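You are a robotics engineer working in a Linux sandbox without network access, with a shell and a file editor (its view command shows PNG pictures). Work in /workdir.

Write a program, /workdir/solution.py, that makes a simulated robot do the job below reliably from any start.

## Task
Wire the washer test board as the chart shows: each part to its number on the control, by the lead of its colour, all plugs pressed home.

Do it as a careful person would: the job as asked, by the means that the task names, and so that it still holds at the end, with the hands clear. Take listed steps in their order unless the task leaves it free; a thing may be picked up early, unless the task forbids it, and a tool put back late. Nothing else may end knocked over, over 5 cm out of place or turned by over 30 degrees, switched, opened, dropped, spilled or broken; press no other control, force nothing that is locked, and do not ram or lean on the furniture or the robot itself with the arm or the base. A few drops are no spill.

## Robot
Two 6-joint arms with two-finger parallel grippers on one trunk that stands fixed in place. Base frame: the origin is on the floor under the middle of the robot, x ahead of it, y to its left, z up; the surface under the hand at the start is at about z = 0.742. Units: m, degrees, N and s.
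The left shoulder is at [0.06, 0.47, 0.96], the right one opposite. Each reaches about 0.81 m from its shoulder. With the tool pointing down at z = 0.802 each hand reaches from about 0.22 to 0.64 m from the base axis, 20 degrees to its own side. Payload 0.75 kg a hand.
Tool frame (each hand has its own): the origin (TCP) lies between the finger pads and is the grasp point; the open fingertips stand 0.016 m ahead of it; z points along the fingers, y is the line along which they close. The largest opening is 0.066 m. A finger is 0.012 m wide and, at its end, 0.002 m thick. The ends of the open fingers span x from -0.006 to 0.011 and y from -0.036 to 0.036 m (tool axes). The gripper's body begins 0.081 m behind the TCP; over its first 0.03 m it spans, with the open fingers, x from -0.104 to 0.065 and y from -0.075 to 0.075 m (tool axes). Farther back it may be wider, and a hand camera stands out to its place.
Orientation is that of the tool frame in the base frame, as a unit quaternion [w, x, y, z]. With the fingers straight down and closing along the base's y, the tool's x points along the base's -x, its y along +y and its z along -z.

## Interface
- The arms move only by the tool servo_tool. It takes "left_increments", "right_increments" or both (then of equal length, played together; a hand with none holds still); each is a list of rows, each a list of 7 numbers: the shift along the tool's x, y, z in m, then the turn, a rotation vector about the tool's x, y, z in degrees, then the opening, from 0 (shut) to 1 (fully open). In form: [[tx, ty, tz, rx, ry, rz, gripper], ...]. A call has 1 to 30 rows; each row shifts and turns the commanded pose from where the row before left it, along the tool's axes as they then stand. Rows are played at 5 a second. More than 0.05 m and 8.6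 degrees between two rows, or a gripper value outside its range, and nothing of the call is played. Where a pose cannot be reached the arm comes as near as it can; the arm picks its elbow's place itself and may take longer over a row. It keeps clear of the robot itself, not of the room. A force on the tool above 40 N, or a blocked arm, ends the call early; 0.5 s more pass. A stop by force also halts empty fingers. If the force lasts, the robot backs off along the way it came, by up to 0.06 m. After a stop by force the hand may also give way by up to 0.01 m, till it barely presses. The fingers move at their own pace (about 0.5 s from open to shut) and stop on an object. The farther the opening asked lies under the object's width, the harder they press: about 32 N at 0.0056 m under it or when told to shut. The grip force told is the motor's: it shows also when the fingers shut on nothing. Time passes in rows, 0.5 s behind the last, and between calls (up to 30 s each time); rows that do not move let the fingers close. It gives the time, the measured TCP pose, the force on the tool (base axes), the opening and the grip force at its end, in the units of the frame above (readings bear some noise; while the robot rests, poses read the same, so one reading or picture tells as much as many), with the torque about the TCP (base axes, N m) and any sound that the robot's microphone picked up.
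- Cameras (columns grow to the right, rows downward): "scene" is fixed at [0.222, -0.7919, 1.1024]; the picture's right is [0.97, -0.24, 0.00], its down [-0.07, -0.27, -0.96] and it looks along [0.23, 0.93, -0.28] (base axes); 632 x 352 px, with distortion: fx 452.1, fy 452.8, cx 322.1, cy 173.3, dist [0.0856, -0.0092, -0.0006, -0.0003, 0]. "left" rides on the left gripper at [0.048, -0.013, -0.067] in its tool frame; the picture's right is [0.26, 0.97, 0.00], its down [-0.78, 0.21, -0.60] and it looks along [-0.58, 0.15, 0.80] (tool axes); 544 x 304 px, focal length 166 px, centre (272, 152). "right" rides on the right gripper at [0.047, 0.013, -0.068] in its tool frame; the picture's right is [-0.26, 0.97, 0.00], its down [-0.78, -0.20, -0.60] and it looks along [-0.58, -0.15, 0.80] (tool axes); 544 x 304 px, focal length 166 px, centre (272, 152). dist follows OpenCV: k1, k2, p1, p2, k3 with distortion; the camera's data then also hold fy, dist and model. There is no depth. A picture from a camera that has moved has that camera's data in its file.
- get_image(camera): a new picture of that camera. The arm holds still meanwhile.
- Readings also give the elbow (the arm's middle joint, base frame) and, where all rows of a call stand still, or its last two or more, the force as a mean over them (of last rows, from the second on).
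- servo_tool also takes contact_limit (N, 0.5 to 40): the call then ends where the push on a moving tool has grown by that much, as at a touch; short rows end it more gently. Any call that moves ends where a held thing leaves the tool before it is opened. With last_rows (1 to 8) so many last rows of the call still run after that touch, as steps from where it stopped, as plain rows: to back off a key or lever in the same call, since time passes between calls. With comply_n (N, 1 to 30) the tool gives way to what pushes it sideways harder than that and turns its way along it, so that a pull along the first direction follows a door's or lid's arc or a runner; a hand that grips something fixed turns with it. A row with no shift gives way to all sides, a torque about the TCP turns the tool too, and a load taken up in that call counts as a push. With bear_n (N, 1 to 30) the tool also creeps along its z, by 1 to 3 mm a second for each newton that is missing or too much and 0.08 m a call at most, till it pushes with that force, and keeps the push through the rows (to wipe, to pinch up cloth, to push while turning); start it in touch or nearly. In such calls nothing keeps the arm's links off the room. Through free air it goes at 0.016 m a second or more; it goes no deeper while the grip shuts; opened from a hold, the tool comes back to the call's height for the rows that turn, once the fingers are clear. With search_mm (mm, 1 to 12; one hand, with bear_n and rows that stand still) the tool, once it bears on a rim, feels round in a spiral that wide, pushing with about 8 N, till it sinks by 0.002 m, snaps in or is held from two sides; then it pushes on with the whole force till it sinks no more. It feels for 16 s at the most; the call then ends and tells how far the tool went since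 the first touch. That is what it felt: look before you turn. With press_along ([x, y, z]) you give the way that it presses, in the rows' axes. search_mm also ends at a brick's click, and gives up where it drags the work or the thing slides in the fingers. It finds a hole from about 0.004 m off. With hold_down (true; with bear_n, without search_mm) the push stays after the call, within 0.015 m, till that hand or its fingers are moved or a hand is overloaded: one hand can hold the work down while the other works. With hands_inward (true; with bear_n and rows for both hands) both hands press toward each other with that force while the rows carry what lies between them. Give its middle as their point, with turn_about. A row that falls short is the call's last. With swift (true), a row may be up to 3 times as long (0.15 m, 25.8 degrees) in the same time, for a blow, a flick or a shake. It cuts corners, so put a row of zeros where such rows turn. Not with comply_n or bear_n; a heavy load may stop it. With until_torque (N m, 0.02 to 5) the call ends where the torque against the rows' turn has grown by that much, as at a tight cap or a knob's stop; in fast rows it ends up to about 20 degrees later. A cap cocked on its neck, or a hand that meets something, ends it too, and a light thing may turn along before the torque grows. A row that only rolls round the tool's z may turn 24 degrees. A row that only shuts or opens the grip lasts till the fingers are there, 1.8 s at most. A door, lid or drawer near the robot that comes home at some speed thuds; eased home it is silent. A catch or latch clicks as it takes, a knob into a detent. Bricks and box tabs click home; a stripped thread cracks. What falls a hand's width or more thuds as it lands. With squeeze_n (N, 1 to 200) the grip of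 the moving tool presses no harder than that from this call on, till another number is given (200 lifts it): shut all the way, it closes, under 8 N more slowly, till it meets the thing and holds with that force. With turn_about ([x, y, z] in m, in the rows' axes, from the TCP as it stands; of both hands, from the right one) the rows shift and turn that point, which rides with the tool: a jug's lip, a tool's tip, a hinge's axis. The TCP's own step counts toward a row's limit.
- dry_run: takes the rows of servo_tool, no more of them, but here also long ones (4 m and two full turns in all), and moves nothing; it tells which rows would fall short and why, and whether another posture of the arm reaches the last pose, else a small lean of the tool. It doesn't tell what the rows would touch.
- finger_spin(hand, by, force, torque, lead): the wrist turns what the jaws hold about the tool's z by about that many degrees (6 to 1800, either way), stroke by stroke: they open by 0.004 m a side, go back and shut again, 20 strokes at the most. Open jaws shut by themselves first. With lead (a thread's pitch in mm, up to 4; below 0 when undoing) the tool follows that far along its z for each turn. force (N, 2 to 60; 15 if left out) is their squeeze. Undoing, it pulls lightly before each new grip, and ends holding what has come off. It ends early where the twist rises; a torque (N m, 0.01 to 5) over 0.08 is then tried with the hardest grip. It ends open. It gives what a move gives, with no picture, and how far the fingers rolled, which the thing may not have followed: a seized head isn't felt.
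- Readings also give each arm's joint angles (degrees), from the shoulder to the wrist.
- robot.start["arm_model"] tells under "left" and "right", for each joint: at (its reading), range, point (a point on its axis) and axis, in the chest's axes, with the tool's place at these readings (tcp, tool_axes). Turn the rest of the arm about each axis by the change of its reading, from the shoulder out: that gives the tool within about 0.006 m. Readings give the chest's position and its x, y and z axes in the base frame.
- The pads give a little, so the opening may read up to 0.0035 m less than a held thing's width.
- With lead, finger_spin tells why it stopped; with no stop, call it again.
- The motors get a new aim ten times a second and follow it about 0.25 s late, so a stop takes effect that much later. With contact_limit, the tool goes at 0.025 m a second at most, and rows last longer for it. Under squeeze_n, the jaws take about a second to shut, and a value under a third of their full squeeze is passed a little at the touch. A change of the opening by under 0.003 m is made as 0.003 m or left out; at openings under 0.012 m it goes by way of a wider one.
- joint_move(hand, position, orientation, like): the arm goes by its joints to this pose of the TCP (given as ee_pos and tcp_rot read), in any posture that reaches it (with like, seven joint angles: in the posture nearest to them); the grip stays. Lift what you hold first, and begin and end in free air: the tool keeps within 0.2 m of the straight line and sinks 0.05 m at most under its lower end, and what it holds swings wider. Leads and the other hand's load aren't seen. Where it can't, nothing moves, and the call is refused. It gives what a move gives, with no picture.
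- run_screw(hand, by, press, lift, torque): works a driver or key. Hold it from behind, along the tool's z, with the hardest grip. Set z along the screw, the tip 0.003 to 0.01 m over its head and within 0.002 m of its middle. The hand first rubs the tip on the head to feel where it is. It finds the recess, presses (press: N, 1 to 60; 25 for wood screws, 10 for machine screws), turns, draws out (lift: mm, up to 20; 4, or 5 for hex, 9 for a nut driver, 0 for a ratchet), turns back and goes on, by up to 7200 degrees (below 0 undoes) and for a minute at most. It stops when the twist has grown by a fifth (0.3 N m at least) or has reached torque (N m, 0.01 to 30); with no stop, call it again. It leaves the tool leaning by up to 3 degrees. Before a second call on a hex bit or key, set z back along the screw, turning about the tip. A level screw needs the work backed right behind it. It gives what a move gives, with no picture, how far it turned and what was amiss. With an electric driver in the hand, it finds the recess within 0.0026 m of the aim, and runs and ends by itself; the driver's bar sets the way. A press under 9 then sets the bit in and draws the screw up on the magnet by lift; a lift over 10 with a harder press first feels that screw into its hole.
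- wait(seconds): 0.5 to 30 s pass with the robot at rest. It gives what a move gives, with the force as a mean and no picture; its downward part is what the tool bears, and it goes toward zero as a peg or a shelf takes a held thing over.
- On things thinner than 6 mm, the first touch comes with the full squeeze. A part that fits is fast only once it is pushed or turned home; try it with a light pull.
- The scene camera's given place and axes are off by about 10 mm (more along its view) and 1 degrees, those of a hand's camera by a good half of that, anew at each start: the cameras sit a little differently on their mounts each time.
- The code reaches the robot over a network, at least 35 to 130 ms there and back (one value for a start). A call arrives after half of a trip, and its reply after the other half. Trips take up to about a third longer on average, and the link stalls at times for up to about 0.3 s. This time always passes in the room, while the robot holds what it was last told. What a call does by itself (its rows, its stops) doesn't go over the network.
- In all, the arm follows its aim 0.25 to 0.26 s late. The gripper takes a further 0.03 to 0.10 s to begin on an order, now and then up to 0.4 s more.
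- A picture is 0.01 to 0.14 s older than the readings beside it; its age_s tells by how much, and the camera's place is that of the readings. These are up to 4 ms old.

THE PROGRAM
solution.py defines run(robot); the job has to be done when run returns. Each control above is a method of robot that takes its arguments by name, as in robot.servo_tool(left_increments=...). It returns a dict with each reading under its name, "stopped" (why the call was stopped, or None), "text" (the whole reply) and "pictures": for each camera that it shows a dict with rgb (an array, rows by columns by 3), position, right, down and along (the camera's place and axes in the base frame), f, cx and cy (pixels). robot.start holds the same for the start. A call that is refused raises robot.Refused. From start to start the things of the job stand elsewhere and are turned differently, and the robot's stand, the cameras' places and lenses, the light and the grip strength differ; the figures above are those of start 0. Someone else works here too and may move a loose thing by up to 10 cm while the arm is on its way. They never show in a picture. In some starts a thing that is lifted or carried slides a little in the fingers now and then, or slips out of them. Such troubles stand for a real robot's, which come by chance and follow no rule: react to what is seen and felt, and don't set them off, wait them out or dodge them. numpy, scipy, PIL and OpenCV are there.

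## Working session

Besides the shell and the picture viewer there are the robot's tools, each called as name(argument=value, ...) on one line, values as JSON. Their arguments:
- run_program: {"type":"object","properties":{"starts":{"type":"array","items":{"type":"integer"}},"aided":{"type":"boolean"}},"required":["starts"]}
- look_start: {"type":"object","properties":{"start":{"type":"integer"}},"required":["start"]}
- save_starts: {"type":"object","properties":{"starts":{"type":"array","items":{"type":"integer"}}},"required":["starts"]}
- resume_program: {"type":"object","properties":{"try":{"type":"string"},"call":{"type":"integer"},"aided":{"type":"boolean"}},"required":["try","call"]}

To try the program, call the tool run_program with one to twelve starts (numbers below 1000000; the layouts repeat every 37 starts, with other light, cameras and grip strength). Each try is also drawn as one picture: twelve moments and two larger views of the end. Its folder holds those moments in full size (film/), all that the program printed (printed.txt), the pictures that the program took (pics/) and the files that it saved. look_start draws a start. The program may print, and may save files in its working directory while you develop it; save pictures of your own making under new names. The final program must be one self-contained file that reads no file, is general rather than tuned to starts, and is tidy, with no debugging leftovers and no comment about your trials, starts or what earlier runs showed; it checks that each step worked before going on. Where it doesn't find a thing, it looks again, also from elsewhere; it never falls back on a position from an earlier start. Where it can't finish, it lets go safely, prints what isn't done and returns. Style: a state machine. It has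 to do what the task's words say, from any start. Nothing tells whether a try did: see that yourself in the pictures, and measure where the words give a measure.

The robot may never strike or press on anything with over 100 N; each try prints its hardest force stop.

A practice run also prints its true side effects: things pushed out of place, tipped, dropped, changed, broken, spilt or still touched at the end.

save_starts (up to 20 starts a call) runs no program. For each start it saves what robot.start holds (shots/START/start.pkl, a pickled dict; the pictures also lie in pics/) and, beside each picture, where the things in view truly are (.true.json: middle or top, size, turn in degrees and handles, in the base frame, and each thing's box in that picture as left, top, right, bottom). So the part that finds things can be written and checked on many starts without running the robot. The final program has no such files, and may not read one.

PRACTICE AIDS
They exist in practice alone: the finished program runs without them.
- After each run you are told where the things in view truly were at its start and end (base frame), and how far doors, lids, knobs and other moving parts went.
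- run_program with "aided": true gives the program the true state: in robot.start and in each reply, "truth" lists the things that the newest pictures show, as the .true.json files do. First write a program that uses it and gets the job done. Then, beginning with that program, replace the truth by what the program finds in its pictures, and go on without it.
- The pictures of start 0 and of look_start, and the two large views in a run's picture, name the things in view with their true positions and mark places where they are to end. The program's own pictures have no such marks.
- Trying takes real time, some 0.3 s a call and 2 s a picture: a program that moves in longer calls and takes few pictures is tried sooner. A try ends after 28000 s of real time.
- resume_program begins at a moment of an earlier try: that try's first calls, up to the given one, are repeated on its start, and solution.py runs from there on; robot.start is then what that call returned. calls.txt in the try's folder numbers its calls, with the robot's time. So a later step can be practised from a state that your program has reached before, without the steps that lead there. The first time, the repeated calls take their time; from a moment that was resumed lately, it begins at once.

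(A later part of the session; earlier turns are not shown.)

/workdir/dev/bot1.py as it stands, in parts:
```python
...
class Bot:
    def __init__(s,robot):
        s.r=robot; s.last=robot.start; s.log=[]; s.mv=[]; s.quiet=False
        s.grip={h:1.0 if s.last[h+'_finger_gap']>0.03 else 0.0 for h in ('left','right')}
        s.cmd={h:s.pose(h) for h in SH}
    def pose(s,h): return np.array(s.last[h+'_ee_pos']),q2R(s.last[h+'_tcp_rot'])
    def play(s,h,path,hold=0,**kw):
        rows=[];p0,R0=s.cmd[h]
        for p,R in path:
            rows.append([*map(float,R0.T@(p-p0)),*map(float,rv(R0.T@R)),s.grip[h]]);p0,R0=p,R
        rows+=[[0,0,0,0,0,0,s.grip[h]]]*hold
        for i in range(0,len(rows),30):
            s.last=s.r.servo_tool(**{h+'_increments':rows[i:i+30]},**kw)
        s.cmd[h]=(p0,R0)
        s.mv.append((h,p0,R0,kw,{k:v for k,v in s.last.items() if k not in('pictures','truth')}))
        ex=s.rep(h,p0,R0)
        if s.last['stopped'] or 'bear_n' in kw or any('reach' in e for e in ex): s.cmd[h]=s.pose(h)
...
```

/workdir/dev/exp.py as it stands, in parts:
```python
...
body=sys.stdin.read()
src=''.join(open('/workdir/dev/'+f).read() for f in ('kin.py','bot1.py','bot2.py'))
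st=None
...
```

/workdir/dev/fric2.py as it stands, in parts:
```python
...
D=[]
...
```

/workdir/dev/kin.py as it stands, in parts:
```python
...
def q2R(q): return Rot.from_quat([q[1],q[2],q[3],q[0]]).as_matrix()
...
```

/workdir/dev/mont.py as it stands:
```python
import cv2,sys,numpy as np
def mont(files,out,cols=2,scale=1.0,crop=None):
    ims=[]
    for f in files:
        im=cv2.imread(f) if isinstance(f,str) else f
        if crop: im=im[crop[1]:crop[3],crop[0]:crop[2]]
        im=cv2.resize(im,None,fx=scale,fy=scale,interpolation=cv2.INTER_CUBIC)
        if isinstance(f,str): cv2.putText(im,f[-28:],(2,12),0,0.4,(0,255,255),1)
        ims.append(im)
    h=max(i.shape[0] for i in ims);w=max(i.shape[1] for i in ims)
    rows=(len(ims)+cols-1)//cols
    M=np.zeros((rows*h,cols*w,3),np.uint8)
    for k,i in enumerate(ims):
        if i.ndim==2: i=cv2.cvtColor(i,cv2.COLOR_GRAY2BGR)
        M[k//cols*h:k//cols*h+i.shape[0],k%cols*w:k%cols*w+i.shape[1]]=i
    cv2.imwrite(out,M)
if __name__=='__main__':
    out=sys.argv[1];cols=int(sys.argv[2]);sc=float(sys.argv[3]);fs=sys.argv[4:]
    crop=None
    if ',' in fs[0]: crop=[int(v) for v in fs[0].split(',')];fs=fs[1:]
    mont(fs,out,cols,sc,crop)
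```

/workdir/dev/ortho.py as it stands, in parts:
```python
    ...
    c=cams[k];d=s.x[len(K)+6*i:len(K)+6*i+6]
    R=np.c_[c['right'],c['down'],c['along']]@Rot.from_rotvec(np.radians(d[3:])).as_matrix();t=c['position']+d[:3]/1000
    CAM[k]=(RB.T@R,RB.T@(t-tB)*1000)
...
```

View /workdir/view/a.png

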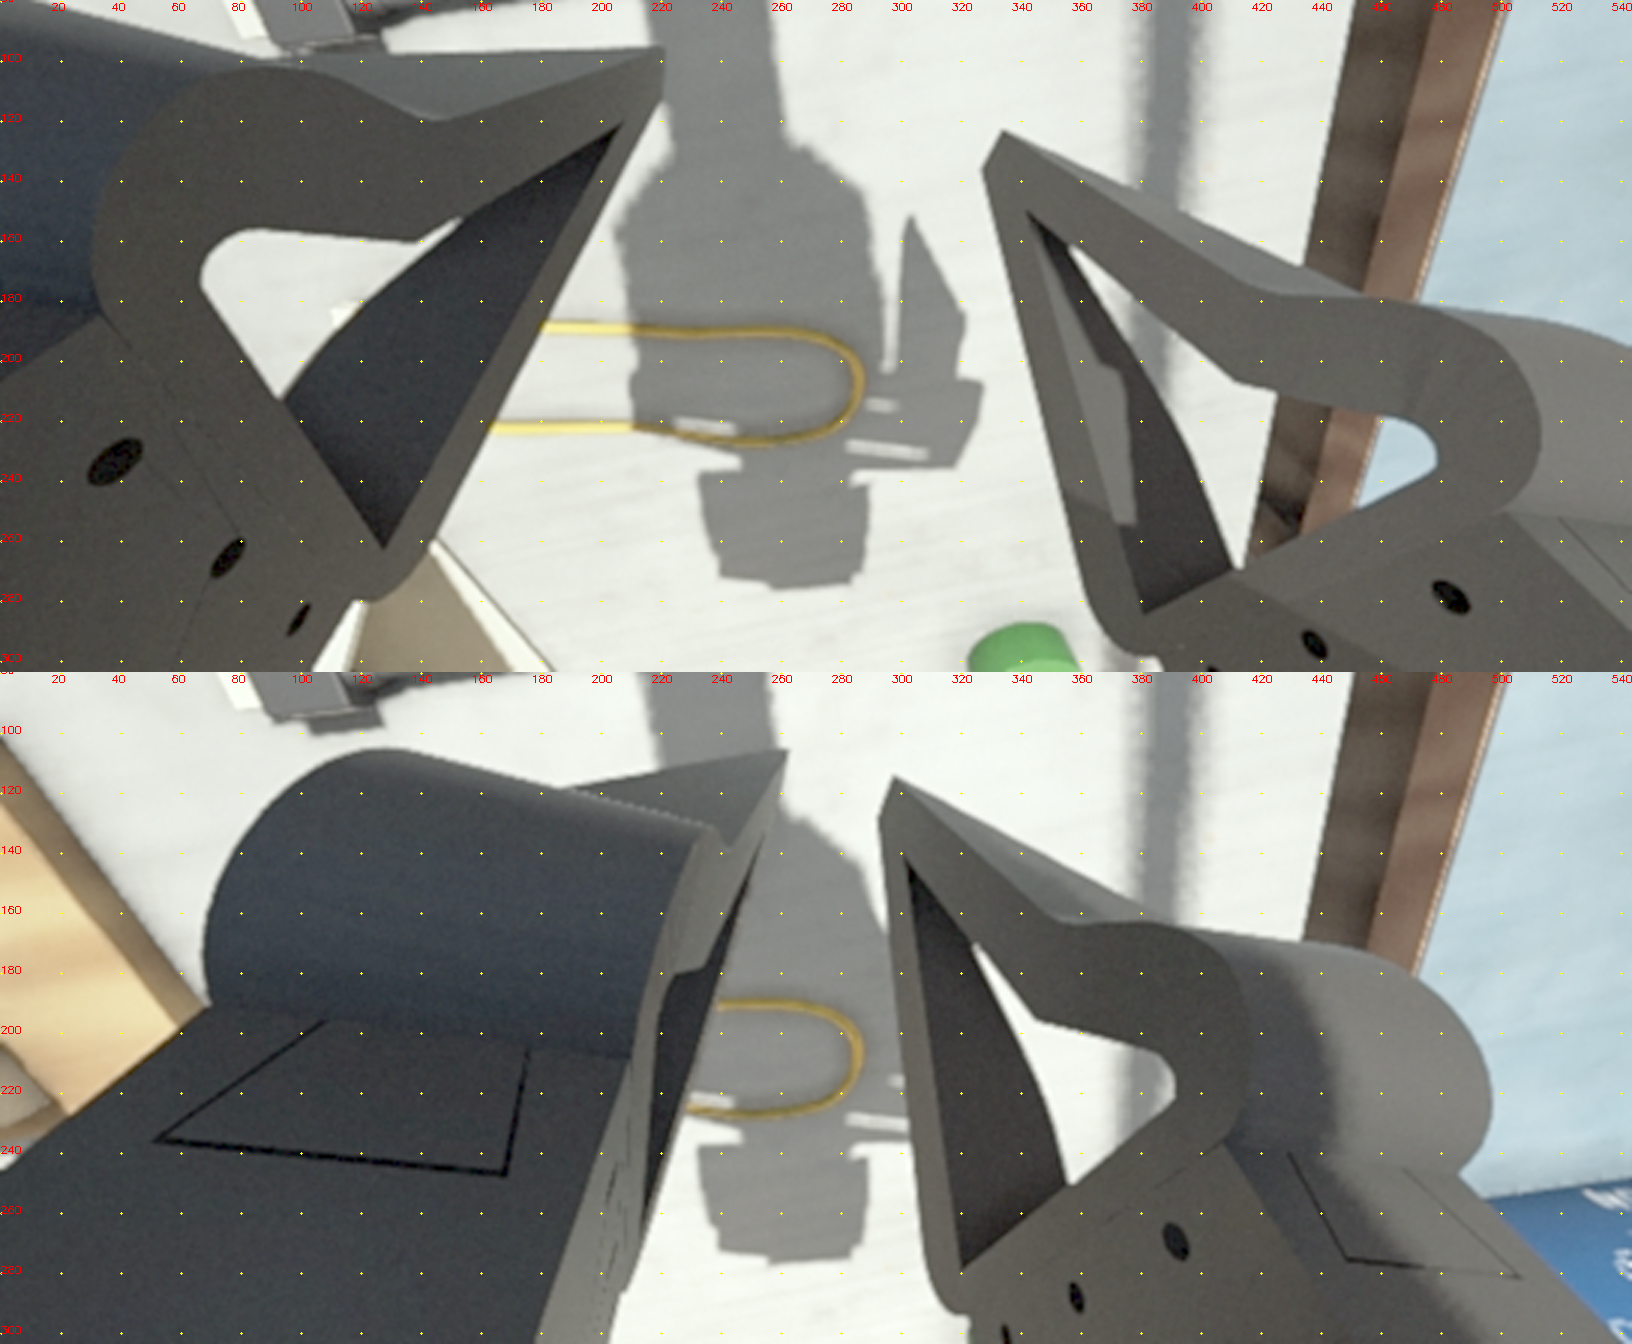

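View /workdir/view/b.png

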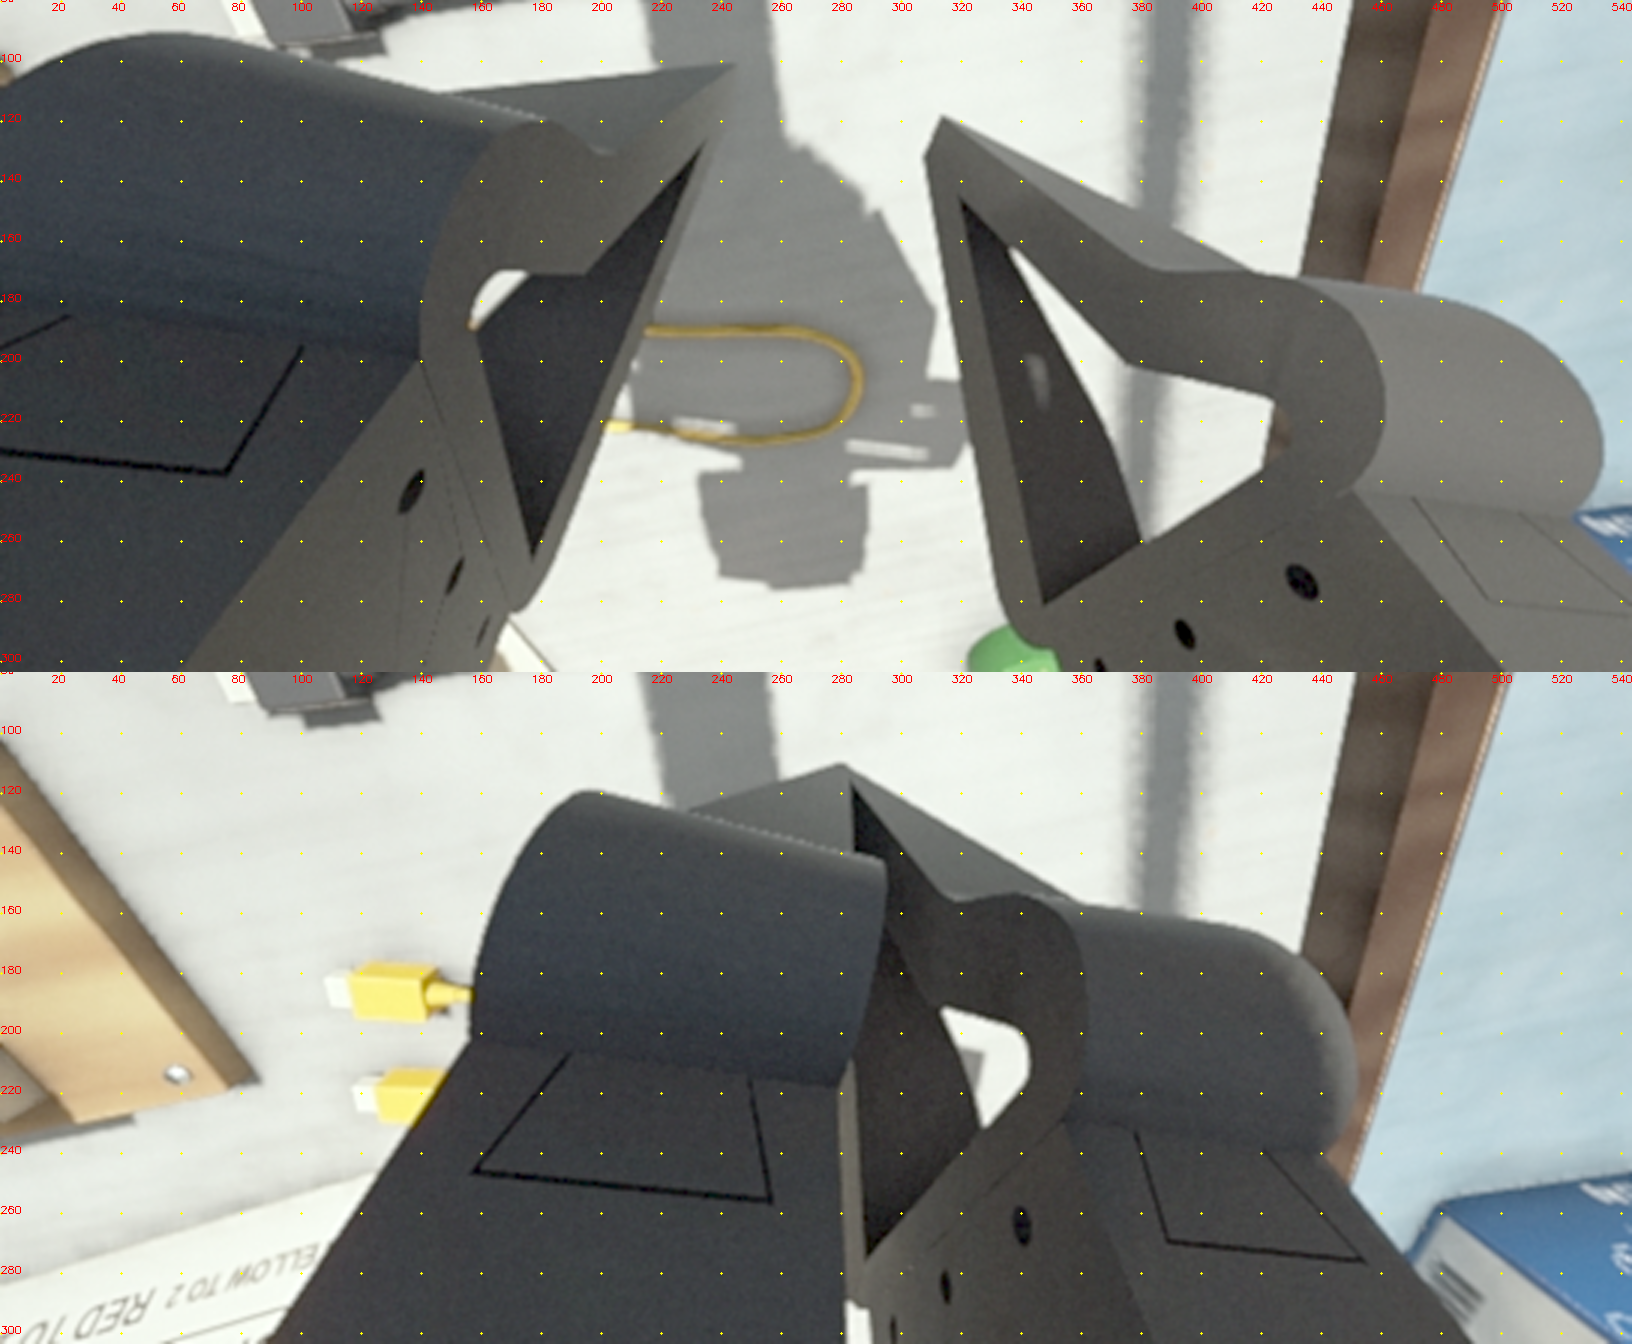

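```bash
cd /workdir && cat > dev/finger_ba.py <<'EOF'
import numpy as np,pickle,sys
sys.path.insert(0,'dev')
from kin import *
from scipy.optimize import least_squares
np.set_printoptions(suppress=True,precision=4,linewidth=200)
L,M=pickle.load(open('runs/011_start0/log.pkl','rb'))
for r in L[:8]:
    h=r['cam'];p=r['pictures'][h];R=q2R(r['state'][h+'_tcp_rot']);t=np.array(r['state'][h+'_ee_pos'])
    C=R.T@np.array([p['right'],p['down'],p['along']]).T
    print(h,r['state'][h+'_finger_gap'],R.T@(np.array(p['position'])-t),C.T.ravel(),p['f'],p['cx'],p['cy'])
    if h=='left': C0=C;c0=R.T@(np.array(p['position'])-t)*1000
gaps=[r['state']['left_finger_gap']*1000 for r in L[:4]]
obs={(0,1):dict(A=(1002,130),B=(982,171),C=(1027,210),D=(1143,612),E=(1265,292),H=(1451,597),I=(1314,644),K=(1236,381),F=(1508,511)),
(0,-1):dict(A=(664,47),B=(663,101),C=(621,123),D=(385,548),E=(440,120),H=(115,461),I=(227,558),K=(415,241),F=(103,316)),
(1,1):dict(A=(943,116),B=(923,156),C=(961,200),D=(1043,604),E=(1160,270),H=(1302,581),I=(1184,634),K=(1128,363),F=(1352,491)),
(1,-1):dict(A=(737,64),C=(702,142),D=(533,556),H=(412,491),I=(454,576),K=(585,274),F=(420,360)),
(2,1):dict(A=(894,776),B=(878,817),C=(909,863),D=(962,1268),H=(1176,1241),I=(1076,1297),K=(1034,1018),F=(1222,1145)),
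(2,-1):dict(A=(789,750)),
(3,1):dict(A=(842,764),D=(867,1256),H=(1022,1225),I=(945,1285),K=(943,1007),F=(1063,1120))}
N='ABCDEHIKF'
def px(p): return np.array([p[0]/3,(p[1]%672)/3+80])
def cam(x): return C0@Rot.from_rotvec(x[3:6]).as_matrix(),x[:3]
def res(x):
    C,c=cam(x);P=x[6:].reshape(-1,2);o=[]
    for (g,s),d in obs.items():
        for k,p in d.items():
            a=P[N.index(k)];v=C.T@(np.array([a[0],s*gaps[g]/2,a[1]])-c);o+=list(v[:2]/v[2]*166.3+[272,152]-px(p))
    return np.r_[o,(P[0]+P[1]-[0,32])*10,x[3:6]/.01]
x=least_squares(res,np.r_[c0,0,0,0,np.tile([5,-10.],9)]).x
print(x[:3],np.degrees(x[3:6]),dict(zip(N,x[6:].reshape(-1,2).round(1).tolist())),res(x).std())
C,c=cam(x)
def back(p,y):
    d=C@np.r_[(px(p)-[272,152])/166.3,1];return (c+d*(y-c[1])/d[1]).round(1)
print('profile',[tuple(back(p,-33)[[0,2]].tolist()) for p in [(440,120),(370,88),(320,70),(270,67),(200,88),(140,140),(100,210),(92,260),(103,316),(432,538),(400,585),(360,600),(312,670)]])
print('lower',back((1085,590),33),back((1502,670),20),back((185,665),-20))
def onx(p,xz):
    d=C@np.r_[(px(p)-[272,152])/166.3,1];t=(np.array(xz)-c[[0,2]])@d[[0,2]]/(d[[0,2]]@d[[0,2]]);return (c+d*t).round(1)
P=x[6:].reshape(-1,2)
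print('outer F',onx((210,1006),P[8]),onx((1458,1172),P[8]),onx((472,1040),P[8]),onx((1328,1152),P[8]))
n=np.array([P[4][1]-P[0][1],0,P[0][0]-P[4][0]]);A=np.array([P[0][0],0,P[0][1]])
for p,y in [((1340,280),33),((300,57),-33),((1250,270),20),((440,93),-20),((570,789),-10),((1130,917),10),((690,808),0),((1070,897),0),((1020,137),33),((640,46),-33)]:
    d=C@np.r_[(px(p)-[272,152])/166.3,1];print((c+d*((A-c)@n)/(d@n)-[0,y,0]).round(1))
EOF
python3 dev/finger_ba.py
```

```text
left 0.066 [ 0.0481 -0.0128 -0.0658] [ 0.2582  0.9661 -0.0004 -0.7746  0.2069 -0.5977 -0.5773  0.1546  0.8017] 166.3 272.0 152.0
left 0.04 [ 0.048  -0.013  -0.0657] [ 0.258   0.9661 -0.0017 -0.7749  0.2059 -0.5977 -0.577   0.1556  0.8018] 166.3 272.0 152.0
left 0.02 [ 0.0482 -0.0127 -0.0657] [ 0.2575  0.9663 -0.0007 -0.7759  0.2063 -0.5963 -0.576   0.154   0.8028] 166.3 272.0 152.0
left 0.0 [ 0.0479 -0.0128 -0.0657] [ 0.2588  0.9659 -0.0015 -0.7751  0.2067 -0.597  -0.5763  0.1557  0.8022] 166.3 272.0 152.0
right 0.066 [ 0.0475  0.0127 -0.0679] [-0.2544  0.9671 -0.0006 -0.7753 -0.2044 -0.5975 -0.578  -0.1515  0.8019] 166.3 272.0 152.0
right 0.04 [ 0.0475  0.0127 -0.0679] [-0.2521  0.9676 -0.0002 -0.7768 -0.2026 -0.5963 -0.5772 -0.1501  0.8027] 166.3 272.0 152.0
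right 0.02 [ 0.0474  0.0126 -0.0678] [-0.2522  0.9676 -0.0015 -0.7762 -0.2033 -0.5969 -0.5778 -0.1494  0.8024] 166.3 272.0 152.0
right 0.0 [ 0.0473  0.0124 -0.0674] [-0.2522  0.9677 -0.0009 -0.7754 -0.2027 -0.5979 -0.5788 -0.15    0.8015] 166.3 272.0 152.0
[ 37.4239 -13.7703 -68.8703] [-0.1965  0.9975 -0.105 ] {'A': [4.6, 15.8], 'B': [-4.6, 16.2], 'C': [0.5, -5.2], 'D': [-8.4, -54.4], 'E': [17.8, -39.2], 'H': [14.3, -59.8], 'I': [5.2, -59.7], 'K': [11.7, -44.3], 'F': [19.6, -57.6]} 7.253870960988791
profile [(17.0, -38.8), (21.4, -43.8), (23.4, -46.3), (24.4, -48.6), (24.7, -51.4), (23.8, -53.8), (22.3, -55.7), (20.9, -56.6), (18.9, -57.3), (-19.4, -50.1), (-18.0, -54.0), (-12.4, -56.5), (-11.4, -60.4)]
lower [-18.2  33.  -50. ] [ 19.3  20.  -64.2] [ 25.7 -20.  -66.8]
outer F [ 19.5 -29.4 -57.7] [ 19.8  26.7 -57.2] [ 19.5 -21.4 -57.6] [ 19.8  17.9 -57.2]
[ 15.2  22.2 -28.6]
[ 16.7 -11.2 -34.5]
[ 16.2  18.1 -32.6]
[ 16.8 -14.9 -35.3]
[ 16.5 -16.7 -34. ]
[ 16.4  13.2 -33.5]
[ 16.  -18.  -31.7]
[ 16.   18.  -31.7]
[ 4.2  5.2 17.7]
[6.5 1.2 7.9]
```

```bash
cd /workdir && python3 - <<'EOF'
s=open('dev/finger_ba.py').read()
s=s.replace("P=x[6:].reshape(-1,2);o=[]","P=x[6:].reshape(-1,3);o=[]").replace("np.array([a[0],s*gaps[g]/2,a[1]])","np.array([a[0],s*(gaps[g]/2+a[1]),a[2]])")
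s=s.replace("(P[0]+P[1]-[0,32])*10","((P[0]+P[1])[::2]-[0,32])*10").replace("np.tile([5,-10.],9)","np.tile([5,0,-10.],9)").replace("x[6:].reshape(-1,2).round","x[6:].reshape(-1,3).round")
s=s[:s.index("def back")].replace("    print(h,","    0 and print(h,")
s+='''
P=x[6:].reshape(-1,3)
pl=np.linalg.lstsq(np.c_[P[:,0],P[:,2],np.ones(9)],P[:,1],rcond=None)[0];print('inner plane',pl)
def ray(p): return C@np.r_[(px(p)-[272,152])/166.3,1]
def back(p,g,s):
    d=ray(p);n=np.array([-pl[0],s,-pl[1]]);t=(pl[2]+g/2-n@c)/(n@d);v=c+d*t;v[1]=s*v[1]-g/2;return v.round(1).tolist()
print('profile',[back(p,66,-1) for p in [(440,120),(370,88),(320,70),(270,67),(200,88),(140,140),(100,210),(92,260),(103,316),(432,538),(400,585),(360,600),(312,670)]])
print('lower',back((1085,590),66,1),back((1030,370),66,1),back((545,325),66,-1),back((1502,670),40,1),back((185,665),40,-1))
def onx(p,xz):
    d=ray(p);t=(np.array(xz)-c[[0,2]])@d[[0,2]]/(d[[0,2]]@d[[0,2]]);return (c+d*t).round(1)
print('outer F',onx((210,1006),P[8,::2]),onx((1458,1172),P[8,::2]),onx((472,1040),P[8,::2]),onx((1328,1152),P[8,::2]))
# outer top edge as intersection of planes
E=[(66,1,(1020,137),(1340,280)),(66,-1,(640,46),(300,57)),(40,1,(960,124),(1250,270)),(40,-1,(720,64),(440,93)),(20,-1,(770,751),(570,789)),(20,1,(910,784),(1130,917)),(0,-1,(825,766),(690,808)),(0,1,(860,773),(1070,897))]
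def r2(y):
    o=[]
    for g,s,a,b in E:
        n=np.cross(ray(a),ray(b));n/=np.linalg.norm(n)
        for q in ([y[0],y[1],16],[y[2],y[3],-30]): o.append(n@(np.array([q[0],s*(q[1]+g/2),q[2]])-c))
    return o
f=least_squares(r2,[5,1,15,20]);print(f.x,f.fun)
print(res(x).round(1))
'''
open('dev/finger_ba.py','w').write(s)
EOF
python3 dev/finger_ba.py
```

```text
[ 39.2703 -13.8057 -72.4644] [ 0.0023 -0.6247  0.8148] {'A': [4.5, 0.1, 16.8], 'B': [-4.5, -0.6, 15.2], 'C': [-2.3, 2.3, -1.4], 'D': [-20.0, 6.7, -53.8], 'E': [16.1, 4.5, -38.0], 'H': [8.6, 7.4, -60.3], 'I': [-3.2, 7.3, -60.4], 'K': [6.8, 5.9, -41.7], 'F': [15.5, 7.3, -57.4]} 0.8322942545400701
inner plane [-0.0037 -0.0971  1.5013]
profile [[15.5, 5.0, -36.8], [20.2, 5.5, -41.9], [22.4, 5.7, -44.6], [23.5, 6.0, -47.1], [23.6, 6.3, -50.3], [22.3, 6.6, -53.2], [20.2, 6.8, -55.6], [18.3, 6.9, -56.7], [15.7, 7.0, -57.5], [-28.9, 6.5, -50.0], [-28.6, 6.9, -54.4], [-22.8, 7.1, -57.2], [-22.9, 7.6, -61.9]]
lower [-28.3, 6.4, -49.3] [-19.0, 3.7, -22.2] [-21.2, 4.1, -26.3] [15.2, 7.8, -66.0] [14.4, 8.1, -68.3]
outer F [ 15.5 -36.1 -57.5] [ 15.7  36.  -57.2] [ 15.5 -25.  -57.5] [ 15.7  25.5 -57.1]
[ 4.485   1.7332 13.938  21.0922] [-0.1063  0.6765 -0.3052 -0.228  -0.1709 -0.0405 -0.2566 -0.2494 -0.138  -0.1746 -0.0533 -1.4498  0.1943 -0.2255 -0.1821 -0.0326]
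[ 0.4 -0.2  0.1 -0.2  0.5  0.8  0.5  0.   1.5 -0.2  0.6  0.5  0.5  0.5  0.5  0.5  0.2  0.2 -0.3  0.4 -0.3 -0.8 -1.1  0.6 -0.4 -1.2 -0.9  0.5  0.3 -0.6  0.1 -0.7 -0.6  0.3 -0.2  0.  -0.4 -0.4 -0.
  0.3 -0.3 -0.7 -0.4 -0.4 -2.4 -0.8 -0.5  0.5 -0.5  0.2 -0.7  0.2 -0.1 -0.4 -0.5  0.5 -0.2  0.2  0.2  0.6  0.7 -0.2  0.8 -0.4 -1.  -1.1  0.9  0.2 -0.3 -0.3 -0.8  0.5 -1.2 -1.6 -1.4 -0.2 -1.5  0.1
 -1.5  0.2  0.1  0.6 -1.5 -0.6  0.1  0.1  0.2 -0.3  0.7  1.2  2.6  0.5  2.3  0.9 -2.1 -1.3  2.3  0.9 -0.   0.   0.  -1.1  1.4]
```

```bash
cd /workdir && cat > /tmp/t.py <<'EOF'
import cv2,numpy as np,sys
sys.path.insert(0,'dev')
from mont import mont
ims=[]
for s in range(1,40,2):
    for c in ['left','right']:
        ims.append(cv2.imread(f'shots/{s}/pics/000_{c}.png')[:190,40:500])
mont(ims,'view/a.png',5,.85)
EOF
python3 /tmp/t.py
```

```text
(no output)
```

View /workdir/view/a.png

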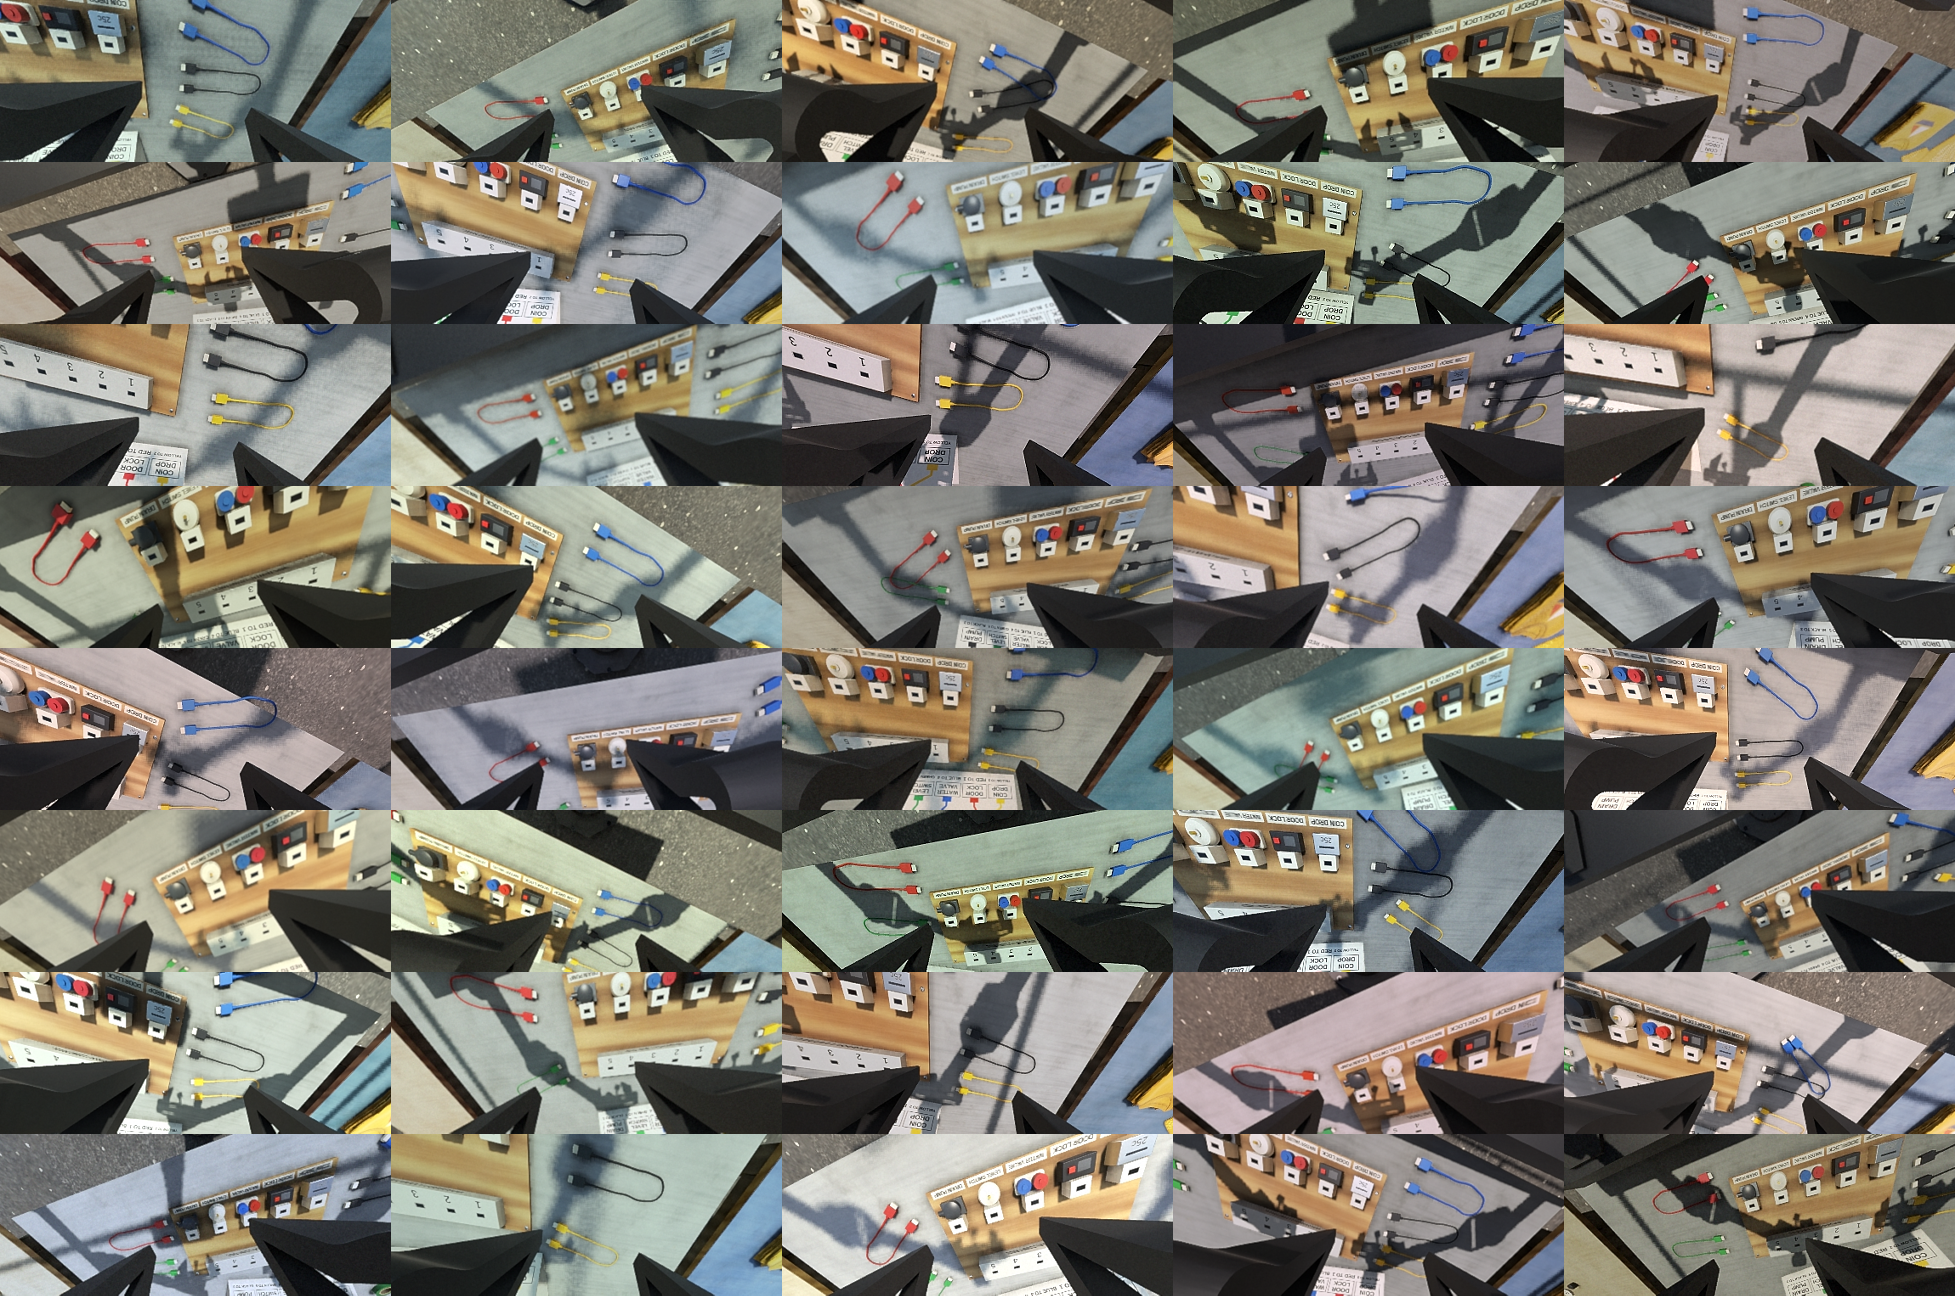

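```bash
mkdir -p /workdir/src && cd /workdir && cat > src/10_geometry.py <<'EOF'
import cv2
import numpy as np
from scipy.spatial.transform import Rotation

MM = 0.001
DEG = np.pi / 180
X, Y, Z = np.eye(3)
HANDS = ("left", "right")


# ---------------------------------------------------------------- geometry

def twist(values):
    """The 4 x 4 pose(s) of a shift (m) and a rotation vector (rad)."""
    values = np.asarray(values, float)
    flat = values.reshape(-1, 6)
    poses = np.tile(np.eye(4), (len(flat), 1, 1))
    poses[:, :3, :3] = Rotation.from_rotvec(flat[:, 3:]).as_matrix()
    poses[:, :3, 3] = flat[:, :3]
    return poses.reshape(values.shape[:-1] + (4, 4))


def untwist(poses):
    flat = poses.reshape(-1, 4, 4)
    turns = Rotation.from_matrix(flat[:, :3, :3]).as_rotvec()
    return np.c_[flat[:, :3, 3], turns].reshape(poses.shape[:-2] + (6,))


def shift(vector):
    pose = np.eye(4)
    pose[:3, 3] = vector
    return pose


def turn(axis, degrees):
    """The pose(s) turned about a unit axis."""
    angle = np.asarray(degrees, float)[..., None, None] * DEG
    cross = np.zeros((4, 4))
    cross[[2, 0, 1], [1, 2, 0]] = axis
    cross -= cross.T
    return np.eye(4) + np.sin(angle) * cross + (1 - np.cos(angle)) * (cross @ cross)


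def inverse(poses):
    return np.linalg.inv(poses)


def carry(poses, points):
    """Points (n x 3) taken through one pose or through each of several."""
    return points @ np.swapaxes(poses[..., :3, :3], -1, -2) + poses[..., None, :3, 3]


def place(pose):
    return pose[..., :3, 3]


def put(pose, position):
    """The same orientation at another position."""
    return shift(position - place(pose)) @ pose


def norm(vectors):
    return np.linalg.norm(vectors, axis=-1)


def unit(vectors):
    return vectors / np.maximum(norm(vectors), 1e-12)[..., None]


def heading(vector):
    return np.arctan2(vector[1], vector[0]) / DEG


def wrap(degrees, period=360):
    return (degrees + period / 2) % period - period / 2


def apart(first, second):
    """Distance (m) and angle (degrees) between two poses."""
    step = untwist(inverse(first) @ second)
    return norm(step[..., :3]), norm(step[..., 3:]) / DEG


def lattice(*axes):
    return np.stack(np.meshgrid(*axes, indexing="ij"), -1).reshape(-1, len(axes)).astype(float)


def ramp(values, low, high):
    return np.clip((values - low) / (high - low), 0, 1)
EOF
cat > src/20_edges.py <<'EOF'


# ---------------------------------------------------------------- fitting models to pictures

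def sample(image, pixels):
    """The image at pixel positions (... x 2), interpolated; zero outside it."""
    grid = np.clip(pixels, -9, 9999).astype(np.float32).reshape(-1, pixels.shape[-2], 2)
    values = cv2.remap(image, grid, None, cv2.INTER_LINEAR)
    return values.reshape(pixels.shape[:-1] + image.shape[2:])


class Outline:
    """Points along the edges of a rigid thing, and the boxes that can hide them."""

    def __init__(self):
        self.rows = np.zeros((0, 10))
        self.solids = np.zeros((0, 2, 3))

    def line(self, start, end, spacing, dark=(0, 0, 0), weight=1.0):
        """An edge (mm); dark points to its darker side, where that is known."""
        start, end = np.array(start, float), np.array(end, float)
        count = max(1, round(norm(end - start) / spacing))
        step = (end - start) / count
        rows = [np.r_[(start + (i + 0.5) * step) * MM, step * MM, np.array(dark) * MM, weight]
                for i in range(count)]
        self.rows = np.vstack([self.rows, rows])

    def patch(self, xs, ys, z, spacing, darkness=0, weight=1.0):
        """A level rectangle that is darker (1) or lighter (-1) than its ground."""
        for i, inward in ((0, darkness), (1, -darkness)):
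            self.line((xs[i], ys[0], z), (xs[i], ys[1], z), spacing, inward * X, weight)
            self.line((xs[0], ys[i], z), (xs[1], ys[i], z), spacing, inward * Y, weight)

    def solid(self, xs, ys, zs):
        corners = np.array([xs, ys, zs], float).T + [[0.05], [-0.05]]
        self.solids = np.vstack([self.solids, [corners * MM]])

    def box(self, xs, ys, zs, spacing, weight=1.0):
        for z in zs:
            self.patch(xs, ys, z, spacing, weight=weight)
        for x, y in lattice(xs, ys):
            self.line((x, y, zs[0]), (x, y, zs[1]), spacing, weight=weight)
        self.solid(xs, ys, zs)

    def hidden(self, points, eye):
        """Which points lie behind one of the solids, seen from the eye."""
        rays = (eye - points + 1e-9)[:, None, None]
        spans = (self.solids[None] - points[:, None, None]) / rays
        enter, leave = spans.min(2).max(-1), spans.max(2).min(-1)
        return ((enter < leave) & (leave > 0) & (enter < 1)).any(1)


def find_edges(view, pixels, normals, darker, reach, keep=4):
    """Offsets and strengths of the sharpest edges across each pixel."""
    steps = np.arange(-reach - 1, reach + 1.1, 0.5)
    track = pixels[:, None] + steps[:, None] * normals[:, None]
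    aside = (normals[:, ::-1] * [1, -1])[:, None]
    profile = sum(sample(view.rgb, track + k * aside) for k in (-1, 0, 1)) / 3
    slope = profile[:, 2:] - profile[:, :-2]
    size = norm(slope)
    before, peak, after = size[:, :-2], size[:, 1:-1], size[:, 2:]
    contrast = norm(slope[:, 1:-1] / (profile[:, 2:-2] + 25))
    strength = contrast ** 2 / (contrast ** 2 + 0.1 ** 2)
    strength *= (peak > before) & (peak >= after) & (sample(view.clear, track[:, 2:-2]) > 0.99)
    strength *= slope[:, 1:-1].sum(-1) * darker[:, None] <= 0
    offset = steps[2:-2] + 0.25 * (after - before) / np.maximum(2 * peak - before - after, 1e-6)
    best = np.argsort(-strength, 1)[:, :keep]
    return np.clip(np.take_along_axis(offset, best, 1), -99, 99), np.take_along_axis(strength, best, 1)


def edge_terms(view, outline, poses, reach):
    """Edge candidates for the visible outline at poses[0], and how it moves with the other poses."""
    points = outline.rows[:, :3]
    pixels = view.project(carry(poses[0], points))
    shown = (sample(view.clear, pixels) > 0.99) & ~outline.hidden(points, place(inverse(poses[0])))
    if not shown.any():
        return None
    rows, points, pixels = outline.rows[shown], points[shown], pixels[shown]
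    along = view.project(carry(poses[0], points + rows[:, 3:6] * 0.1)) - pixels
    normals = unit(along[:, ::-1] * [1, -1])
    darkward = view.project(carry(poses[0], points + rows[:, 6:9] * 0.1)) - pixels
    darker = np.sign((darkward * normals).sum(1).round(6))
    moves = ((view.project(carry(poses[1:], points)) - pixels) * normals).sum(-1).T
    weights = rows[:, 9] * np.minimum(1, 4 * norm(along))
    return (moves, weights, *find_edges(view, pixels, normals, darker, reach))


class Fit:
    """Parameters of a model, the share of its edges that were met, and what those tell."""

    def __init__(self, values, share=0.0, met=0.0, information=None):
        self.values, self.share, self.met, self.information = values, share, met, information


def fit_edges(views, outline, in_camera, spread, reaches, start=None, tries=40):
    """Lay an outline on the edges of the views.

    in_camera(view, values) gives the model's poses in the camera for rows of parameters, which are
    expected about zero with the covariance spread @ spread.T.
    """
    count = spread.shape[1]
    state = np.zeros(count) if start is None else np.linalg.lstsq(spread, start, rcond=None)[0]
    random = np.random.default_rng(0)
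    for reach in reaches:
        nudged = (state + np.vstack([np.zeros(count), np.eye(count) * 0.01])) @ spread.T
        terms = [edge_terms(view, outline, in_camera(view, nudged), reach) for view in views]
        terms = [term for term in terms if term]
        if not terms:
            return Fit(spread @ state)
        moves, weights, offsets, strengths = (np.concatenate(part) for part in zip(*terms))
        moves = moves / 0.01
        steps = random.normal(size=(tries, count)) * np.linspace(0, 1.5, tries)[:, None]
        steps /= np.maximum(1, np.abs(steps @ moves.T).mean(1) * 2 / reach)[:, None]
        for blur in np.r_[np.geomspace(max(1, reach / 4), 0.7, 8), 0.7, 0.7]:
            misses = offsets - (steps @ moves.T)[..., None]
            votes = strengths * np.exp(-0.5 * np.minimum((misses / blur) ** 2, 60))
            belief = votes * (0.5 * weights / blur ** 2 / (votes.sum(-1) + 0.2))[..., None]
            information = (moves.T * belief.sum(-1)[:, None]) @ moves
            pull = (belief * misses).sum(-1) @ moves - (state + steps)
            steps += np.linalg.solve(information + np.eye(count), pull[..., None])[..., 0]
        met = votes.max(-1) @ weights
        best = np.argmax(met - 0.5 * norm(state + steps) ** 2)
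        state, tries = state + steps[best], max(4, tries // 4)
    scale = np.linalg.pinv(spread)
    return Fit(spread @ state, met[best] / weights.sum(), met[best], scale.T @ information[best] @ scale)


def climb(score, starts, spread, rounds=6, brood=60):
    """Random hill climbing from each row of starts; gives the rows and scores, best first."""
    random = np.random.default_rng(0)
    rows = np.arange(len(starts))
    for size in np.geomspace(1, 0.25, rounds):
        steps = random.normal(size=(len(starts), brood, len(spread))) * spread * size
        steps[:, 0] = 0
        trials = starts[:, None] + steps
        scores = score(trials.reshape(-1, len(spread))).reshape(-1, brood)
        starts = trials[rows, scores.argmax(1)]
    order = np.argsort(-scores.max(1))
    return starts[order], scores.max(1)[order]
EOF
cat > src/30_camera.py <<'EOF'


# ---------------------------------------------------------------- hand cameras

# Convex pieces of one finger: tool x, distance from the gripping face, tool z (mm).
FINGER_PIECES = [
    [(4.5, 0, 16.8), (-4.5, -0.5, 15.5), (4.5, 2, 16), (-29, 6, -50), (-28, 7, -56), (16, 4.5, -38),
     (16, 25.5, -38), (-29, 25.5, -50), (15.5, 7, -57)],
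    [(x, y, z) for x, z in ((15.5, -37), (20.2, -41.9), (22.4, -44.6), (23.5, -47.1), (23.6, -50.3),
                            (22.3, -53.2), (20.2, -55.6), (15.5, -57.5)) for y in (5.5, 26)],
    [(x, y, z) for x in (15.5, -23) for y in (7, 26) for z in (-56, -74)],
]


def finger_outline(gap, length):
    """The outer edges of both fingers, over the given share of their length."""
    outline = Outline()
    for side in (1, -1):
        for start, end, dark in (((4.5, 1.7, 16), (13.9, 21.1, -30), -X),
                                 ((-4.5, -0.3, 15.2), (-26, 5.7, -42), side * Y)):
            start, end = ((np.array(point) + Y * gap / MM / 2) * [1, side, 1] for point in (start, end))
            outline.line(start, start + (end - start) * length, 1.5, dark)
    return outline


def picture_pose(picture):
    pose = shift(picture["position"])
    axes = np.array([picture["right"], picture["down"], picture["along"]]).T
    pose[:3, :3] = Rotation.from_matrix(axes).as_matrix()
    return pose


class View:
    """One picture of a hand camera, with the state of its arm."""

    def __init__(self, picture, hand, joints, gap):
        self.hand, self.joints, self.gap = hand, joints, gap
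        self.focal = picture["f"]
        self.centre = np.array([picture["cx"], picture["cy"]]) - 0.5
        self.rgb = cv2.GaussianBlur(np.asarray(picture["rgb"], np.float32), (0, 0), 0.6)
        self.clear = np.pad(np.ones(np.array(self.rgb.shape[:2]) - 6, np.float32), 3)
        self.pose = picture_pose(picture)
        logs = np.log(self.rgb + 8)
        self.light = logs.mean(-1)
        self.chroma = logs[..., ::2] - logs[..., 1:2]
        self.chroma -= self.grey_point()

    def grey_point(self):
        """The colour cast: the commonest nearly neutral chroma."""
        chroma = self.chroma[::4, ::4][self.light[::4, ::4] > 4]
        grey = np.zeros(2, np.float32)
        for width in (0.15, 0.12, 0.1, 0.08, 0.08):
            weights = np.exp(-0.5 * (norm(chroma - grey) / width) ** 2)
            grey = weights @ chroma / (weights.sum() + 1)
        return grey

    def project(self, points):
        """Pixels of points in the camera's frame; those behind it land far outside."""
        depth = points[..., 2:]
        return np.where(depth > 0, points[..., :2], 1) / np.maximum(depth, 1e-4) * self.focal + self.centre

    def pixels(self, points):
        return self.project(carry(inverse(self.pose), points))

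    def rays(self, pixels):
        flat = (pixels - self.centre) / self.focal
        return unit(np.c_[flat, np.ones(len(flat))]) @ self.pose[:3, :3].T

    def mask_fingers(self, mount):
        covered = np.zeros(self.clear.shape, np.uint8)
        for piece in FINGER_PIECES:
            for side in (1, -1):
                points = carry(inverse(mount), (np.array(piece) * MM + Y * self.gap / 2) * [1, side, 1])
                points[:, 2] = np.maximum(points[:, 2], MM)
                cv2.fillConvexPoly(covered, cv2.convexHull(self.project(points).round().astype(np.int32)), 1)
        self.clear *= 1 - cv2.dilate(covered, np.ones((5, 5), np.uint8))


def fit_mount(views, mount):
    """The camera's true pose in the tool frame, from the open fingers' edges; and the fit's share."""
    spread = np.diag([5 * MM] * 3 + [0.5 * DEG] * 3)

    def in_camera(_, values):
        return inverse(mount @ twist(values))

    tips = fit_edges(views, finger_outline(views[0].gap, 0.5), in_camera, spread, (30, 8), tries=100)
    fit = fit_edges(views, finger_outline(views[0].gap, 1), in_camera, spread, (6, 3), tips.values)
    return mount @ twist(fit.values), fit.share
EOF
cat > dev/load.py <<'EOF'
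"""dev helper: exec all src files into this namespace, plus drawing helpers"""
import glob,pickle,sys,time,json,os
sys.path.insert(0,'/workdir/dev')
for _f in sorted(glob.glob('/workdir/src/*.py')):
    exec(compile(open(_f).read(),_f,'exec'))
from mont import mont
np.set_printoptions(suppress=True,linewidth=220,precision=3)
def read_pose(d,h):
    q=d[h+'_tcp_rot'];T=shift(d[h+'_ee_pos']);T[:3,:3]=Rotation.from_quat([q[1],q[2],q[3],q[0]]).as_matrix();return T
def canvas(v,s=2,gamma=.7):
    im=((np.clip(v.rgb,0,255)/255)**gamma*255).astype(np.uint8)[...,::-1]
    return cv2.resize(im,None,fx=s,fy=s,interpolation=cv2.INTER_CUBIC)
def dots(im,px,s=2,col=(0,255,0),r=1):
    for p in px:
        if abs(p).max()<3000: cv2.circle(im,(int(round(((p[0]+.5)*s-.5)*4)),int(round(((p[1]+.5)*s-.5)*4))),int(r*4),col,-1,cv2.LINE_AA,2)
    return im
def draw(im,v,outline,T,s=2,col=(0,255,0),r=.7):
    P=outline.rows[:,:3];px=v.project(carry(T,P))
    ok=(sample(v.clear,px)>.99)&~outline.hidden(P,place(inverse(T)))
    return dots(im,px[ok],s,col,r)
def label(im,t,y=14): cv2.putText(im,t,(3,y),0,.5,(0,0,0),3);cv2.putText(im,t,(3,y),0,.5,(0,255,255),1);return im
EOF
cat > /tmp/t.py <<'EOF'
exec(open('dev/load.py').read())
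ims=[];D={h:[] for h in HANDS}
t=time.time()
for s in range(40):
    d=pickle.load(open(f'shots/{s}/start.pkl','rb'))
    for h in HANDS:
        v=View(d['pictures'][h],h,None,d[h+'_finger_gap']);m0=inverse(read_pose(d,h))@v.pose
        m,sh=fit_mount([v],m0)
        D[h].append(np.r_[place(m0)/MM,(place(m)-place(m0))/MM,untwist(m@inverse(m0))[3:]/DEG,sh])
        im=draw(canvas(v,1),v,finger_outline(v.gap,1),inverse(m),1);v.mask_fingers(m)
        im[cv2.Canny((v.clear*255).astype(np.uint8),50,100)>0]=(0,0,255)
        ims.append((sh,label(im,f'{s} {sh:.2f}')))
print(time.time()-t)
for h in HANDS:
    a=np.array(D[h]);print(a.mean(0),a.std(0),a.min(0),a.max(0),sep='\n')
ims.sort(key=lambda a:a[0]);mont([i[1] for i in ims[:9]+ims[-3:]],'view/a.png',3,1.1)
EOF
python3 /tmp/t.py
```

```text
3.2435669898986816
[ 47.221 -12.685 -66.38   -4.139  -0.705  -2.984  -0.125   0.232  -0.097   0.911]
[0.2   0.136 0.183 4.198 3.14  5.718 0.312 0.271 0.371 0.03 ]
[ 46.937 -13.066 -66.836 -11.301  -8.409 -12.404  -0.732  -0.368  -0.806   0.839]
[ 47.899 -12.364 -65.842   3.979   5.486  10.735   0.813   0.783   0.728   0.956]
[ 47.199  12.671 -67.661  -4.133  -0.174   0.521   0.097   0.2     0.141   0.915]
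[0.179 0.192 0.151 4.493 3.493 5.79  0.285 0.208 0.393 0.051]
[ 46.871  12.089 -68.003 -11.904  -7.458 -10.526  -0.392  -0.246  -0.515   0.633]
[ 47.618  13.085 -67.31    8.008   6.698  12.256   0.84    0.844   1.009   0.963]
```

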